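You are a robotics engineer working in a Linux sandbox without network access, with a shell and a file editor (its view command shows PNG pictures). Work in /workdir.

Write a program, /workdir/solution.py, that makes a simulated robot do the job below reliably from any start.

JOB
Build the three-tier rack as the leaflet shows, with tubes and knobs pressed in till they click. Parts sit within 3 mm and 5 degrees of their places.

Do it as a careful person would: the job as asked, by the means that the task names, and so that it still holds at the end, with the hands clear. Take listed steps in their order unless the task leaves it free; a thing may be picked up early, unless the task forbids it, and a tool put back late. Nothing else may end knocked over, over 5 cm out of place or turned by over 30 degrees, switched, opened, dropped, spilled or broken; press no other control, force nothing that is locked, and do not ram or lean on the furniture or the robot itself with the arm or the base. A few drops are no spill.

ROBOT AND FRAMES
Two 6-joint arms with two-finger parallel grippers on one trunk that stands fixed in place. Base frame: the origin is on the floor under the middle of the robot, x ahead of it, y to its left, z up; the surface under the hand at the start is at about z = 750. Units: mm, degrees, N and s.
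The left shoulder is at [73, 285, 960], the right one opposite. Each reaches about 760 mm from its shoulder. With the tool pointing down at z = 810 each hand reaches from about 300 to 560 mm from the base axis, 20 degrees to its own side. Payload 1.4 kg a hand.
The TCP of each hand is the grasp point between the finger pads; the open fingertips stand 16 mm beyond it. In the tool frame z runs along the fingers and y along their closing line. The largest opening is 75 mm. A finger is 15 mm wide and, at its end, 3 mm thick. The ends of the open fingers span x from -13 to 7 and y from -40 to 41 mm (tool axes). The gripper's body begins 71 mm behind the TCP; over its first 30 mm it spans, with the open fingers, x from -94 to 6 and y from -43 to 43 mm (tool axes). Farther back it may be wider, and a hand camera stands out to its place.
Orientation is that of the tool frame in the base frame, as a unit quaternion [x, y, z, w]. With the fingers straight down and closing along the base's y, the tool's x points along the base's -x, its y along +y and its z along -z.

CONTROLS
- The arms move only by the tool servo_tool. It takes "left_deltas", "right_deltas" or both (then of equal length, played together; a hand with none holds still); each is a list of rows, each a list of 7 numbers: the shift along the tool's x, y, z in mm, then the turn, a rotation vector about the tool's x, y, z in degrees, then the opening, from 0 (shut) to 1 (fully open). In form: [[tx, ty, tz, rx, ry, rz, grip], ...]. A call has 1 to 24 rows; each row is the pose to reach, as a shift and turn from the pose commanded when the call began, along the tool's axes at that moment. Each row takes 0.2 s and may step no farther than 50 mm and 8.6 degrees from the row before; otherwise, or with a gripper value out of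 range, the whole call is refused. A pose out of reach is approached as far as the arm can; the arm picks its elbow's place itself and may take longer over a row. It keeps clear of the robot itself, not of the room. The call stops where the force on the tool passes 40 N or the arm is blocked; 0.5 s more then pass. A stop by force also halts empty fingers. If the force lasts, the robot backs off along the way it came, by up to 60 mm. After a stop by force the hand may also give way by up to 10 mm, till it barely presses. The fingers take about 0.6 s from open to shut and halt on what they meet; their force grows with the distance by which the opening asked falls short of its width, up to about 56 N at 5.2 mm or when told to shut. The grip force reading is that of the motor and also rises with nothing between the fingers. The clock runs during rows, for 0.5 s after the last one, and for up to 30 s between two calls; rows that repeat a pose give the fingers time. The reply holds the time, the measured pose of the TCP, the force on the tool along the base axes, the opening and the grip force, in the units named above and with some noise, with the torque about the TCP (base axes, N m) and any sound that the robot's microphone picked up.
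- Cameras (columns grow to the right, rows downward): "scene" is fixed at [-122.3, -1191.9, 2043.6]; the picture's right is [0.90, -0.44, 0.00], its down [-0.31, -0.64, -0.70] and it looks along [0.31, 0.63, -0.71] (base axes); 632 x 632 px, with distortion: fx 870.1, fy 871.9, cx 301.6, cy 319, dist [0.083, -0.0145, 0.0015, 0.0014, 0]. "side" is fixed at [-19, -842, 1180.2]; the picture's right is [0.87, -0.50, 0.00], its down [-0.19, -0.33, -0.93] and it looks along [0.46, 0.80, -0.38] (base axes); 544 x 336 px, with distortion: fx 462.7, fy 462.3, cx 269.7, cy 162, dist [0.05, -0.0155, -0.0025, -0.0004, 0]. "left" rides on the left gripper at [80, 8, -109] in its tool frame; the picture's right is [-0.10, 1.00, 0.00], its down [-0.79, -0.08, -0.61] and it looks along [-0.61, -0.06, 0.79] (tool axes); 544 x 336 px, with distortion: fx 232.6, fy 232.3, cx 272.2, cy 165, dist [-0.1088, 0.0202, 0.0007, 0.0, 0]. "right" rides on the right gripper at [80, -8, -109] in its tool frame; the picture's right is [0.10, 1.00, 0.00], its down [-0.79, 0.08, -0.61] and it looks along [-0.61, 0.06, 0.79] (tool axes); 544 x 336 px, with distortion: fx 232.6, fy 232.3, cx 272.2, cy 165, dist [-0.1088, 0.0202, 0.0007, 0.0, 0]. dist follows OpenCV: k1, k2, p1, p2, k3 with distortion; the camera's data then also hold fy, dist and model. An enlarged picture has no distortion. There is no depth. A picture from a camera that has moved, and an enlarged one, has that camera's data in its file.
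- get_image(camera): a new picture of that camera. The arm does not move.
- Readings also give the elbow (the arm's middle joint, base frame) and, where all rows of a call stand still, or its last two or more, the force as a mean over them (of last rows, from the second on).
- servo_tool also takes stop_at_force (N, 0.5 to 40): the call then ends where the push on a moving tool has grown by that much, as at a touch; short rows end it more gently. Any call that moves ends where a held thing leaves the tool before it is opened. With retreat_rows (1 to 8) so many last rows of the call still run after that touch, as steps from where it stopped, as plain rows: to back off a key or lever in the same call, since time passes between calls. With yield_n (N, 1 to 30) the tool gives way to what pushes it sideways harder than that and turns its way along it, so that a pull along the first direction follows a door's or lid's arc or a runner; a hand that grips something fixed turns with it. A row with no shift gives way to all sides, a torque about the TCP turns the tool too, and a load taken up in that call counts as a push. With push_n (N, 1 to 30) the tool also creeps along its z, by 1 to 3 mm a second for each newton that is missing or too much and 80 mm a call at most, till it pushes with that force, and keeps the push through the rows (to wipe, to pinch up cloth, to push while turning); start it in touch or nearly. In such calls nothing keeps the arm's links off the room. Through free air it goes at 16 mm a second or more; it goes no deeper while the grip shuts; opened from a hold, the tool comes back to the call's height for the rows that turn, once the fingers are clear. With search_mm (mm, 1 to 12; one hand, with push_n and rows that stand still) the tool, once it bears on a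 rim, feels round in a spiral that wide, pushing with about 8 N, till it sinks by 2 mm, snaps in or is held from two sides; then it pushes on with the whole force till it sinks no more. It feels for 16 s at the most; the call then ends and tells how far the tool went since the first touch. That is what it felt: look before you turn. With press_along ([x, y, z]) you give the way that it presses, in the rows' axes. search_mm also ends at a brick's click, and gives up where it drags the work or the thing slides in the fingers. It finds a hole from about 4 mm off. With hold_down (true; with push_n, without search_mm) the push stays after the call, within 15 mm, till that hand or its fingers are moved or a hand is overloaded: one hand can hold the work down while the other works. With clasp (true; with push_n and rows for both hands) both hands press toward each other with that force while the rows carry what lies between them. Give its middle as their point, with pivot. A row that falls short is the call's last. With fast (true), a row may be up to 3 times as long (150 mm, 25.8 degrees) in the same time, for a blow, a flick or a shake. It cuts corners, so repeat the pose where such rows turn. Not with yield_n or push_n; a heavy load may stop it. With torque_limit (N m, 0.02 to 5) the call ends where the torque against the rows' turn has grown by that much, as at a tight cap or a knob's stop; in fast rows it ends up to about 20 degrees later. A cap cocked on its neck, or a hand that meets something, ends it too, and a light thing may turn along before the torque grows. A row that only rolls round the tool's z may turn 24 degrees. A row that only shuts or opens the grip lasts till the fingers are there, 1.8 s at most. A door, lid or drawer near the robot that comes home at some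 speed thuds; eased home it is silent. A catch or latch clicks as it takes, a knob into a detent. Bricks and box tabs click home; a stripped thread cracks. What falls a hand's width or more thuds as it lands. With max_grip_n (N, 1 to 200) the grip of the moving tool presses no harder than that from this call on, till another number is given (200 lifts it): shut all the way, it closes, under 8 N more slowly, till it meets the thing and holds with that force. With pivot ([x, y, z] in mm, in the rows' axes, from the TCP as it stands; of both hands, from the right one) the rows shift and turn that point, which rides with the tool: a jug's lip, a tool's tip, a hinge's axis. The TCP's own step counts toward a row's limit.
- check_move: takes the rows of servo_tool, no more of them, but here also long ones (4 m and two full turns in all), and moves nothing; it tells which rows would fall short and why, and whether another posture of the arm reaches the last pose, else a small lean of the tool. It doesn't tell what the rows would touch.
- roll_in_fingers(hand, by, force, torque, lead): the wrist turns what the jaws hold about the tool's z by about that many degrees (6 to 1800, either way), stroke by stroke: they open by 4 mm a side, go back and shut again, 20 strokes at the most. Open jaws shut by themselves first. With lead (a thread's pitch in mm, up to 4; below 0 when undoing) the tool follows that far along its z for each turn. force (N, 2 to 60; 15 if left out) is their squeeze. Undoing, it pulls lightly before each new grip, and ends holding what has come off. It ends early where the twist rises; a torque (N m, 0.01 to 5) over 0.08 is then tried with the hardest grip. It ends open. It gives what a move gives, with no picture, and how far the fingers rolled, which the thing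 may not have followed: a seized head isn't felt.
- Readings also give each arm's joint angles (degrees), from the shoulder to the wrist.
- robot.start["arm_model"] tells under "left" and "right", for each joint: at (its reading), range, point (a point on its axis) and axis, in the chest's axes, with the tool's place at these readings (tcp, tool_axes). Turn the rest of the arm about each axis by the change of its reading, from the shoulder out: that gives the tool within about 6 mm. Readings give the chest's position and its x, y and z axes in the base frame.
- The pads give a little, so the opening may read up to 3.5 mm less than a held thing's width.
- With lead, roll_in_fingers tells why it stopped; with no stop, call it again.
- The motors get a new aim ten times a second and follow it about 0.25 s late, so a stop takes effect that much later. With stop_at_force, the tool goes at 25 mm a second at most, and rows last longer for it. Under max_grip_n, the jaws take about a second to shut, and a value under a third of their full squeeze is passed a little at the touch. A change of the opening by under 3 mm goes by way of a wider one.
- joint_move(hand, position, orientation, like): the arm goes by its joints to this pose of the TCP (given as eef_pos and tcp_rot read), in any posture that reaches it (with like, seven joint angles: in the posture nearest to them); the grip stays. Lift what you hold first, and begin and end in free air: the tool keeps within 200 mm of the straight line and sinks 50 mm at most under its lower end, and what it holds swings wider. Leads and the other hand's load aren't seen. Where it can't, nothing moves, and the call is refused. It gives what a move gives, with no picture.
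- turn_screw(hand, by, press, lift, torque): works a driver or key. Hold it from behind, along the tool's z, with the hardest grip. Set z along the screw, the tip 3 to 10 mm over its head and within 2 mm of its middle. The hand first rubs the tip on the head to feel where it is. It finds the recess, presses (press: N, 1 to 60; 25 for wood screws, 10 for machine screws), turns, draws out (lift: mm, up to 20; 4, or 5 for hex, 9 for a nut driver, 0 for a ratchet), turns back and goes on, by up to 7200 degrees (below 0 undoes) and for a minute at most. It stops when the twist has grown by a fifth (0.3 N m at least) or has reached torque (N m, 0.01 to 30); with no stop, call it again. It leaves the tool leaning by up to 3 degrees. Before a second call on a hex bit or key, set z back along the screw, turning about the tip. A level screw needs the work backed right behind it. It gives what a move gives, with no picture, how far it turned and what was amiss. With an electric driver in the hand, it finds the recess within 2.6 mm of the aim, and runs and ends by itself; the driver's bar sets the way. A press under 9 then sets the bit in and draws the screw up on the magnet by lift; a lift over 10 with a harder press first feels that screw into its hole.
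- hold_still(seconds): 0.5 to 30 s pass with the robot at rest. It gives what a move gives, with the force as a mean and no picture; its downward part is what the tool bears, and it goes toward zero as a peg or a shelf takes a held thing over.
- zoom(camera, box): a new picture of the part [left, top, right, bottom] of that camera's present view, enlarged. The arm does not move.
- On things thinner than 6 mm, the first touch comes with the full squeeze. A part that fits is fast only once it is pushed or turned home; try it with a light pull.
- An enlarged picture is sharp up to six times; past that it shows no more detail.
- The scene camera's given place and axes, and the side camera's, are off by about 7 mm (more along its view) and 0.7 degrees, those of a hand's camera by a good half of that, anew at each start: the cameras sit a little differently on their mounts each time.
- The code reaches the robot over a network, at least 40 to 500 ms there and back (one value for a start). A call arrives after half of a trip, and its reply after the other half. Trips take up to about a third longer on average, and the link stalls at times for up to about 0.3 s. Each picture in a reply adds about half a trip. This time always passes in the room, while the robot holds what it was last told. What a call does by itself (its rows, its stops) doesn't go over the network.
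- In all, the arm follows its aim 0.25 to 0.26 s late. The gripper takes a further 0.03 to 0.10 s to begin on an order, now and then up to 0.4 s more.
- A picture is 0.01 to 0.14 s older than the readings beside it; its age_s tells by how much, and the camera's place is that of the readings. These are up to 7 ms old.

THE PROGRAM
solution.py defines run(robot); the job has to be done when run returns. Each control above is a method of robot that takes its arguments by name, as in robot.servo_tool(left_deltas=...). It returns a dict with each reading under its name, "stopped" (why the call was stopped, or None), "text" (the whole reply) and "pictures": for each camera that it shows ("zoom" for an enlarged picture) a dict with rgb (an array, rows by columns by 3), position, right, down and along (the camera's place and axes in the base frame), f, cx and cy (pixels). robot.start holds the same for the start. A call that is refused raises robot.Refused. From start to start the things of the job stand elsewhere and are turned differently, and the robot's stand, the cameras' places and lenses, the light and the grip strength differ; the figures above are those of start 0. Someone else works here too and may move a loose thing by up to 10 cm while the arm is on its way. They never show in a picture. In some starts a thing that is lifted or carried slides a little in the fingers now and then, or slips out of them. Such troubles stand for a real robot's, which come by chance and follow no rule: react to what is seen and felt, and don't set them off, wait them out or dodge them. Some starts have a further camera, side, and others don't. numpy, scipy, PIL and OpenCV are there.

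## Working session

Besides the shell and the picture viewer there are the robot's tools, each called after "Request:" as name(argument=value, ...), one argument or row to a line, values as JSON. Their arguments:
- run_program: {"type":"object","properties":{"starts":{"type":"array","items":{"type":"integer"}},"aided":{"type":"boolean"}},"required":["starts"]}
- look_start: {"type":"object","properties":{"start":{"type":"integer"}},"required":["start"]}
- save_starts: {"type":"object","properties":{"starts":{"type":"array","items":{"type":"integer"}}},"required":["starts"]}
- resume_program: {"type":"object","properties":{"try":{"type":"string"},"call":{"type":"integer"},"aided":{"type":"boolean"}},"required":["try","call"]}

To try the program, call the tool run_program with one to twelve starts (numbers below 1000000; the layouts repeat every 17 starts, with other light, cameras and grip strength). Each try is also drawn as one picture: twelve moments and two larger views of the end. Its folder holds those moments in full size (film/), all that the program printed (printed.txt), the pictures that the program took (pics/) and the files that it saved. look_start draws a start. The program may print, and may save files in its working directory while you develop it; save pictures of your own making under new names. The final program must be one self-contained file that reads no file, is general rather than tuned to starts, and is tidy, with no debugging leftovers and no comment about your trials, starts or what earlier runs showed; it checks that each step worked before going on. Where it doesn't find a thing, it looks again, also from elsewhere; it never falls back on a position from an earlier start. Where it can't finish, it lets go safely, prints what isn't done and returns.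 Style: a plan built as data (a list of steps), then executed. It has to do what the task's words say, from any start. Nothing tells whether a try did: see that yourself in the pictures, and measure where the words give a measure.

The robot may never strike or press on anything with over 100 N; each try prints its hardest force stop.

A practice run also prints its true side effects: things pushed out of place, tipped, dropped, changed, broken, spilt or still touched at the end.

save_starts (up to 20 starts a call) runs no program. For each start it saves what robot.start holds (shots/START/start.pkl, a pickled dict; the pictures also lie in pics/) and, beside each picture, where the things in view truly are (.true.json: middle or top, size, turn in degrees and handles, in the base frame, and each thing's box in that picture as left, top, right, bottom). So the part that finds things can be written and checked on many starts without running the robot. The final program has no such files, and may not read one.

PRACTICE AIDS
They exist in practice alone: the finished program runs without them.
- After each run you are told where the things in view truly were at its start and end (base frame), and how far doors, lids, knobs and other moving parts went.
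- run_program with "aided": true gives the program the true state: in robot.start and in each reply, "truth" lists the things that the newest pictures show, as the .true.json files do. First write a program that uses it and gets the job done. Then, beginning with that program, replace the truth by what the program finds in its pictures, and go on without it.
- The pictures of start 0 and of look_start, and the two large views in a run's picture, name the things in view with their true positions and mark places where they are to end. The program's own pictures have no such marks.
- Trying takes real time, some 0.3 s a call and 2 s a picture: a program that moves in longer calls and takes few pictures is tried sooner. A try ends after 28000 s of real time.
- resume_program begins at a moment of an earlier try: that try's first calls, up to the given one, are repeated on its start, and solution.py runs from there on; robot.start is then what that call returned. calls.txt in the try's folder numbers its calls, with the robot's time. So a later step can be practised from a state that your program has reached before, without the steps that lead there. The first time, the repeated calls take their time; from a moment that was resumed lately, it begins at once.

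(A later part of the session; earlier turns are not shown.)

Request:
run_program(
  starts=[17,20,22,26,27,29],
)

```text
start 17: the program ran to its end; ended at 1070 s after 884 calls; force stops 0; side effects: rack top is still touched; rack knob2 is still touched; picture: runs/017_start17/film.png
truly, at the start (base frame, mm): green bottom tray middle [500.0, -52.0, 773.0], turned -179.0 degrees; pink middle tray middle [564.0, 156.0, 777.0], turned -84.0 degrees; cream top tray middle [400.0, 215.0, 777.0], turned -90.0 degrees; hanging cup middle [353.0, 70.0, 774.0], turned -169.0 degrees; hanging cup middle [313.0, -79.0, 774.0], turned 114.0 degrees; tray divider middle [345.0, -280.0, 781.0], turned -90.0 degrees; tray divider middle [345.0, -350.0, 781.0], turned -90.0 degrees; tray divider middle [345.0, -420.0, 781.0], turned -90.0 degrees; rack tube middle [560.0, -266.0, 808.0], turned 90.0 degrees; rack tube middle [560.0, -322.0, 808.0], turned 90.0 degrees; rack tube middle [560.0, -378.0, 808.0], turned 90.0 degrees; rack tube middle [560.0, -434.0, 808.0], turned 90.0 degrees; rack tube middle [505.0, -266.0, 808.0], turned 90.0 degrees; rack tube middle [505.0, -322.0, 808.0], turned 90.0 degrees; rack tube middle [505.0, -378.0, 808.0], turned 90.0 degrees; rack tube middle [505.0, -434.0, 808.0], turned 90.0 degrees
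truly, at the end (base frame, mm): green bottom tray middle [345.0, -34.0, 773.0], turned 135.0 degrees; pink middle tray middle [345.0, -34.0, 890.0], turned -45.0 degrees; cream top tray middle [344.0, -34.0, 1003.0], turned -45.0 degrees; hanging cup middle [578.0, -159.0, 774.0], turned 91.0 degrees; hanging cup middle [325.0, -179.0, 774.0], turned -30.0 degrees; tray divider middle [345.0, -34.0, 785.0], turned -45.0 degrees; tray divider middle [344.0, -34.0, 898.0], turned -45.0 degrees; tray divider middle [344.0, -33.0, 1011.0], turned -45.0 degrees; rack tube middle [313.0, 54.0, 833.0], turned 144.0 degrees; rack tube middle [257.0, -1.0, 833.0], turned 144.0 degrees; rack tube middle [312.0, 55.0, 946.0], turned 144.0 degrees; rack tube middle [257.0, 0.0, 946.0], turned 166.0 degrees; rack tube middle [433.0, -67.0, 833.0], turned 125.0 degrees; rack tube middle [378.0, -122.0, 833.0], turned 124.0 degrees; rack tube middle [433.0, -67.0, 946.0], turned 145.0 degrees; rack tube middle [377.0, -122.0, 946.0], turned 145.0 degrees
Starting over: the knob did not click
Starting over: the knob did not click
Starting over: the knob did not click
Starting over: the knob did not click
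Starting over: the knob did not click
Starting over: the knob did not click
g(self, option.arm, option.goal).run()
    ~~~~~~~~~~~~~~~~~~~~~~~~~~~~~~~~~~~~~~~~~~^^
  File "solution.py", line 1937, in run
    (self.press_home if self.kind.clicks else self.lower_home)()
    ~~~~~~~~~~~~~~~~~~~~~~~~~~~~~~~~~~~~~~~~~~~~~~~~~~~~~~~~~~^^
  File "solution.py", line 1907, in press_home
    raise Trouble(f"the {kind.name} did not click")
<run_path>.Trouble: the knob did not click

step 19 calls 884 sim 1070s cpu 136s mem 251

start 20: the program ran to its end; ended at 1038 s after 882 calls; force stops 0; side effects: rack knob0 is still touched; picture: runs/017_start20/film.png
truly, at the start (base frame, mm): green bottom tray middle [400.0, -97.0, 773.0], turned -80.0 degrees; pink middle tray middle [546.0, 224.0, 777.0], turned -94.0 degrees; cream top tray middle [406.0, 235.0, 777.0], turned -94.0 degrees; hanging cup middle [306.0, 216.0, 782.0], turned -6.0 degrees; hanging cup middle [464.0, 61.0, 774.0], turned 147.0 degrees; tray divider middle [345.0, -280.0, 781.0], turned -90.0 degrees; tray divider middle [345.0, -350.0, 781.0], turned -90.0 degrees; tray divider middle [345.0, -420.0, 781.0], turned -90.0 degrees; rack tube middle [560.0, -266.0, 808.0], turned 90.0 degrees; rack tube middle [560.0, -322.0, 808.0], turned 90.0 degrees; rack tube middle [560.0, -378.0, 808.0], turned 90.0 degrees; rack tube middle [560.0, -434.0, 808.0], turned 90.0 degrees; rack tube middle [505.0, -266.0, 808.0], turned 90.0 degrees; rack tube middle [505.0, -322.0, 808.0], turned 90.0 degrees; rack tube middle [505.0, -378.0, 808.0], turned 90.0 degrees; rack tube middle [505.0, -434.0, 808.0], turned 90.0 degrees
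truly, at the end (base frame, mm): green bottom tray middle [344.0, -19.0, 773.0], turned -46.0 degrees; pink middle tray middle [344.0, -19.0, 890.0], turned 134.0 degrees; cream top tray middle [344.0, -20.0, 1003.0], turned -46.0 degrees; hanging cup middle [313.0, -188.0, 774.0], turned -62.0 degrees; hanging cup middle [474.0, -141.0, 774.0], turned 119.0 degrees; tray divider middle [344.0, -18.0, 785.0], turned -46.0 degrees; tray divider middle [344.0, -19.0, 898.0], turned -46.0 degrees; tray divider middle [343.0, -20.0, 1011.0], turned -46.0 degrees; rack tube middle [313.0, 70.0, 833.0], turned 145.0 degrees; rack tube middle [375.0, -108.0, 833.0], turned 125.0 degrees; rack tube middle [313.0, 69.0, 946.0], turned 145.0 degrees; rack tube middle [257.0, 15.0, 946.0], turned 166.0 degrees; rack tube middle [432.0, -54.0, 833.0], turned 125.0 degrees; rack tube middle [257.0, 16.0, 833.0], turned 145.0 degrees; rack tube middle [431.0, -54.0, 946.0], turned 125.0 degrees; rack tube middle [375.0, -108.0, 946.0], turned 146.0 degrees
Starting over: the knob did not click
Starting over: the knob did not click
Starting over: the knob did not click
Starting over: the knob did not click
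Starting over: the knob did not click
Starting over: the knob did not click
g(self, option.arm, option.goal).run()
    ~~~~~~~~~~~~~~~~~~~~~~~~~~~~~~~~~~~~~~~~~~^^
  File "solution.py", line 1937, in run
    (self.press_home if self.kind.clicks else self.lower_home)()
    ~~~~~~~~~~~~~~~~~~~~~~~~~~~~~~~~~~~~~~~~~~~~~~~~~~~~~~~~~~^^
  File "solution.py", line 1907, in press_home
    raise Trouble(f"the {kind.name} did not click")
<run_path>.Trouble: the knob did not click

step 19 calls 882 sim 1038s cpu 174s mem 259

start 22: the program ran to its end; ended at 1171 s after 901 calls; force stops 0; side effects: rack top is still touched; rack knob1 is still touched; picture: runs/017_start22/film.png
truly, at the start (base frame, mm): green bottom tray middle [371.0, 50.0, 773.0], turned 139.0 degrees; pink middle tray middle [541.0, 328.0, 777.0], turned -101.0 degrees; cream top tray middle [404.0, 356.0, 777.0], turned -101.0 degrees; hanging cup middle [288.0, 453.0, 782.0], turned 102.0 degrees; hanging cup middle [253.0, 295.0, 782.0], turned -26.0 degrees; tray divider middle [345.0, -180.0, 781.0], turned -90.0 degrees; tray divider middle [345.0, -250.0, 781.0], turned -90.0 degrees; tray divider middle [345.0, -320.0, 781.0], turned -90.0 degrees; rack tube middle [560.0, -166.0, 808.0], turned 90.0 degrees; rack tube middle [560.0, -222.0, 808.0], turned 90.0 degrees; rack tube middle [560.0, -278.0, 808.0], turned 90.0 degrees; rack tube middle [560.0, -334.0, 808.0], turned 90.0 degrees; rack tube middle [505.0, -166.0, 808.0], turned 90.0 degrees; rack tube middle [505.0, -222.0, 808.0], turned 90.0 degrees; rack tube middle [505.0, -278.0, 808.0], turned 90.0 degrees; rack tube middle [505.0, -334.0, 808.0], turned 90.0 degrees
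truly, at the end (base frame, mm): green bottom tray middle [341.0, 6.0, 773.0], turned 149.0 degrees; pink middle tray middle [342.0, 7.0, 890.0], turned 149.0 degrees; cream top tray middle [341.0, 7.0, 1003.0], turned 149.0 degrees; hanging cup middle [247.0, -73.0, 774.0], turned 156.0 degrees; hanging cup middle [253.0, 295.0, 782.0], turned -26.0 degrees; tray divider middle [342.0, 7.0, 785.0], turned -31.0 degrees; tray divider middle [341.0, 7.0, 1011.0], turned -31.0 degrees; tray divider middle [342.0, 7.0, 898.0], turned -31.0 degrees; rack tube middle [288.0, 84.0, 833.0], turned 139.0 degrees; rack tube middle [248.0, 17.0, 833.0], turned 140.0 degrees; rack tube middle [288.0, 84.0, 946.0], turned 159.0 degrees; rack tube middle [248.0, 18.0, 946.0], turned 160.0 degrees; rack tube middle [435.0, -4.0, 833.0], turned 100.0 degrees; rack tube middle [395.0, -71.0, 833.0], turned 99.0 degrees; rack tube middle [435.0, -4.0, 946.0], turned 120.0 degrees; rack tube middle [395.0, -70.0, 946.0], turned 120.0 degrees
Calibrating again: the green tray is not where it was
Starting over: the fingers did not close on the cup
Starting over: stopped in row 8 (left hand): the held thing left the tool; the commanded pose is now the measured one
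Starting over: the knob did not click
Starting over: the knob did not click
Starting over: the knob did not click
Starting over: the knob did not click
Starting over: the knob did not click
Starting over: the knob did not click
g(self, option.arm, option.goal).run()
    ~~~~~~~~~~~~~~~~~~~~~~~~~~~~~~~~~~~~~~~~~~^^
  File "solution.py", line 1937, in run
    (self.press_home if self.kind.clicks else self.lower_home)()
    ~~~~~~~~~~~~~~~~~~~~~~~~~~~~~~~~~~~~~~~~~~~~~~~~~~~~~~~~~~^^
  File "solution.py", line 1907, in press_home
    raise Trouble(f"the {kind.name} did not click")
<run_path>.Trouble: the knob did not click

step 19 calls 901 sim 1171s cpu 219s mem 293

start 26: the program ran to its end; ended at 1734 s after 1014 calls; force stops 0; side effects: rack top is still touched; rack knob2 is still touched; picture: runs/017_start26/film.png
truly, at the start (base frame, mm): green bottom tray middle [533.0, 10.0, 773.0], turned 125.0 degrees; pink middle tray middle [540.0, 265.0, 777.0], turned -90.0 degrees; cream top tray middle [338.0, 331.0, 777.0], turned 24.0 degrees; hanging cup middle [374.0, 2.0, 774.0], turned -24.0 degrees; hanging cup middle [277.0, -13.0, 774.0], turned -174.0 degrees; tray divider middle [345.0, -230.0, 781.0], turned -90.0 degrees; tray divider middle [345.0, -300.0, 781.0], turned -90.0 degrees; tray divider middle [345.0, -370.0, 781.0], turned -90.0 degrees; rack tube middle [560.0, -216.0, 808.0], turned 90.0 degrees; rack tube middle [560.0, -272.0, 808.0], turned 90.0 degrees; rack tube middle [560.0, -328.0, 808.0], turned 90.0 degrees; rack tube middle [560.0, -384.0, 808.0], turned 90.0 degrees; rack tube middle [505.0, -216.0, 808.0], turned 90.0 degrees; rack tube middle [505.0, -272.0, 808.0], turned 90.0 degrees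; rack tube middle [505.0, -328.0, 808.0], turned 90.0 degrees; rack tube middle [505.0, -384.0, 808.0], turned 90.0 degrees
truly, at the end (base frame, mm): green bottom tray middle [347.0, -16.0, 773.0], turned 134.0 degrees; pink middle tray middle [347.0, -15.0, 890.0], turned -47.0 degrees; cream top tray middle [346.0, -16.0, 1003.0], turned -47.0 degrees; hanging cup middle [514.0, 513.0, 774.0], turned 29.0 degrees; hanging cup middle [502.0, -129.0, 774.0], turned 119.0 degrees; tray divider middle [347.0, -15.0, 785.0], turned -46.0 degrees; tray divider middle [347.0, -14.0, 898.0], turned -47.0 degrees; tray divider middle [347.0, -16.0, 1011.0], turned -47.0 degrees; rack tube middle [316.0, 73.0, 833.0], turned 125.0 degrees; rack tube middle [260.0, 19.0, 833.0], turned 146.0 degrees; rack tube middle [316.0, 73.0, 946.0], turned 144.0 degrees; rack tube middle [260.0, 20.0, 946.0], turned 145.0 degrees; rack tube middle [434.0, -51.0, 833.0], turned 104.0 degrees; rack tube middle [378.0, -104.0, 833.0], turned 125.0 degrees; rack tube middle [434.0, -51.0, 946.0], turned 125.0 degrees; rack tube middle [377.0, -104.0, 946.0], turned 125.0 degrees
Starting over: the knob did not click
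Starting over: the knob did not click
Starting over: the knob did not click
Starting over: the knob did not click
Starting over: the knob did not click
Starting over: the knob did not click
Starting over: the knob did not click
Starting over: the knob did not click
Starting over: the knob did not click
Starting over: the knob did not click
g(self, option.arm, option.goal).run()
    ~~~~~~~~~~~~~~~~~~~~~~~~~~~~~~~~~~~~~~~~~~^^
  File "solution.py", line 1937, in run
    (self.press_home if self.kind.clicks else self.lower_home)()
    ~~~~~~~~~~~~~~~~~~~~~~~~~~~~~~~~~~~~~~~~~~~~~~~~~~~~~~~~~~^^
  File "solution.py", line 1907, in press_home
    raise Trouble(f"the {kind.name} did not click")
<run_path>.Trouble: the knob did not click

step 19 calls 1014 sim 1733s cpu 300s mem 267

start 27: the program ran to its end; ended at 1586 s after 879 calls; force stops 0; side effects: none; picture: runs/017_start27/film.png
truly, at the start (base frame, mm): green bottom tray middle [407.0, 21.0, 773.0], turned 80.0 degrees; pink middle tray middle [535.0, 309.0, 777.0], turned -99.0 degrees; cream top tray middle [399.0, 294.0, 777.0], turned -92.0 degrees; hanging cup middle [239.0, 380.0, 777.0], turned 171.0 degrees; hanging cup middle [269.0, 127.0, 774.0], turned -74.0 degrees; tray divider middle [345.0, -180.0, 781.0], turned -90.0 degrees; tray divider middle [345.0, -250.0, 781.0], turned -90.0 degrees; tray divider middle [345.0, -320.0, 781.0], turned -90.0 degrees; rack tube middle [560.0, -166.0, 808.0], turned 90.0 degrees; rack tube middle [560.0, -222.0, 808.0], turned 90.0 degrees; rack tube middle [560.0, -278.0, 808.0], turned 90.0 degrees; rack tube middle [560.0, -334.0, 808.0], turned 90.0 degrees; rack tube middle [505.0, -166.0, 808.0], turned 90.0 degrees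; rack tube middle [505.0, -222.0, 808.0], turned 90.0 degrees; rack tube middle [505.0, -278.0, 808.0], turned 90.0 degrees; rack tube middle [505.0, -334.0, 808.0], turned 90.0 degrees
truly, at the end (base frame, mm): green bottom tray middle [334.0, 26.0, 773.0], turned 150.0 degrees; pink middle tray middle [334.0, 27.0, 890.0], turned 150.0 degrees; cream top tray middle [333.0, 27.0, 1003.0], turned 150.0 degrees; hanging cup middle [239.0, 380.0, 777.0], turned 171.0 degrees; hanging cup middle [264.0, -77.0, 774.0], turned -29.0 degrees; tray divider middle [334.0, 27.0, 785.0], turned -30.0 degrees; tray divider middle [334.0, 28.0, 898.0], turned -30.0 degrees; tray divider middle [333.0, 28.0, 1011.0], turned -30.0 degrees; rack tube middle [280.0, 103.0, 833.0], turned 138.0 degrees; rack tube middle [241.0, 36.0, 833.0], turned 160.0 degrees; rack tube middle [279.0, 104.0, 946.0], turned 160.0 degrees; rack tube middle [240.0, 36.0, 946.0], turned 160.0 degrees; rack tube middle [428.0, 17.0, 833.0], turned 119.0 degrees; rack tube middle [389.0, -50.0, 833.0], turned 100.0 degrees; rack tube middle [427.0, 18.0, 946.0], turned 140.0 degrees; rack tube middle [388.0, -50.0, 946.0], turned 120.0 degrees
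Starting over: the knob did not click
Starting over: the knob did not click
Starting over: the knob did not click
Starting over: the knob did not click
Starting over: the right hand cannot reach that far
Starting over: there is no way to take a knob to its place
Starting over: there is no way to take a knob to its place
Starting over: there is no way to take a knob to its place
Starting over: there is no way to take a knob to its place
Starting over: there is no way to take a knob to its place
Starting over: there is no way to take a knob to its place
~~~~~~~~~~~^^^^^^
  File "solution.py", line 2242, in act
    try:return f(s,step)
               ~^^^^^^^^
  File "solution.py", line 2100, in fill_seat
    option = self.choose(self.at_hand(step.kind), seats)
  File "solution.py", line 1983, in choose
    raise Trouble(f"there is no way to take a {parts[0].kind.name} to its place")
<run_path>.Trouble: there is no way to take a knob to its place

step 21 calls 879 sim 1584s cpu 297s mem 299

start 29: the program ran to its end; ended at 909 s after 629 calls; force stops 0; side effects: none; picture: runs/017_start29/film.png
truly, at the start (base frame, mm): green bottom tray middle [305.0, 123.0, 773.0], turned -49.0 degrees; pink middle tray middle [493.0, 409.0, 777.0], turned -92.0 degrees; cream top tray middle [353.0, 415.0, 777.0], turned -92.0 degrees; hanging cup middle [205.0, 453.0, 780.0], turned -141.0 degrees; hanging cup middle [470.0, 224.0, 774.0], turned -57.0 degrees; tray divider middle [295.0, -80.0, 781.0], turned -90.0 degrees; tray divider middle [295.0, -150.0, 781.0], turned -90.0 degrees; tray divider middle [295.0, -220.0, 781.0], turned -90.0 degrees; rack tube middle [510.0, -66.0, 808.0], turned 90.0 degrees; rack tube middle [510.0,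 -122.0, 808.0], turned 90.0 degrees; rack tube middle [510.0, -178.0, 808.0], turned 90.0 degrees; rack tube middle [510.0, -234.0, 808.0], turned 90.0 degrees; rack tube middle [455.0, -66.0, 808.0], turned 90.0 degrees; rack tube middle [455.0, -122.0, 808.0], turned 90.0 degrees; rack tube middle [455.0, -178.0, 808.0], turned 90.0 degrees; rack tube middle [455.0, -234.0, 808.0], turned 90.0 degrees
truly, at the end (base frame, mm): green bottom tray middle [322.0, 80.0, 773.0], turned -31.0 degrees; pink middle tray middle [321.0, 80.0, 890.0], turned 149.0 degrees; cream top tray middle [321.0, 79.0, 1003.0], turned 149.0 degrees; hanging cup middle [205.0, 453.0, 780.0], turned -141.0 degrees; hanging cup middle [470.0, 224.0, 774.0], turned -57.0 degrees; tray divider middle [322.0, 81.0, 785.0], turned -31.0 degrees; tray divider middle [321.0, 79.0, 898.0], turned -31.0 degrees; tray divider middle [295.0, -222.0, 781.0], turned -90.0 degrees; rack tube middle [268.0, 157.0, 833.0], turned 139.0 degrees; rack tube middle [228.0, 90.0, 833.0], turned 160.0 degrees; rack tube middle [268.0, 157.0, 946.0], turned 138.0 degrees; rack tube middle [228.0, 90.0, 946.0], turned 179.0 degrees; rack tube middle [415.0, 70.0, 833.0], turned 119.0 degrees; rack tube middle [375.0, 3.0, 833.0], turned 119.0 degrees; rack tube middle [415.0, 69.0, 946.0], turned 119.0 degrees; rack tube middle [375.0, 2.0, 946.0], turned 140.0 degrees
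Starting over: the divider does not go in
Starting over: there is no way to take a divider to its place
Starting over: there is no way to take a divider to its place
Starting over: there is no way to take a divider to its place
Starting over: there is no way to take a divider to its place
Starting over: there is no way to take a divider to its place
Starting over: there is no way to take a divider to its place
~~~~~~~~^^^^^^
  File "solution.py", line 2242, in act
    try:return f(s,step)
               ~^^^^^^^^
  File "solution.py", line 2100, in fill_seat
    option = self.choose(self.at_hand(step.kind), seats)
  File "solution.py", line 1983, in choose
    raise Trouble(f"there is no way to take a {parts[0].kind.name} to its place")
<run_path>.Trouble: there is no way to take a divider to its place

step 17 calls 629 sim 908s cpu 149s mem 303
```

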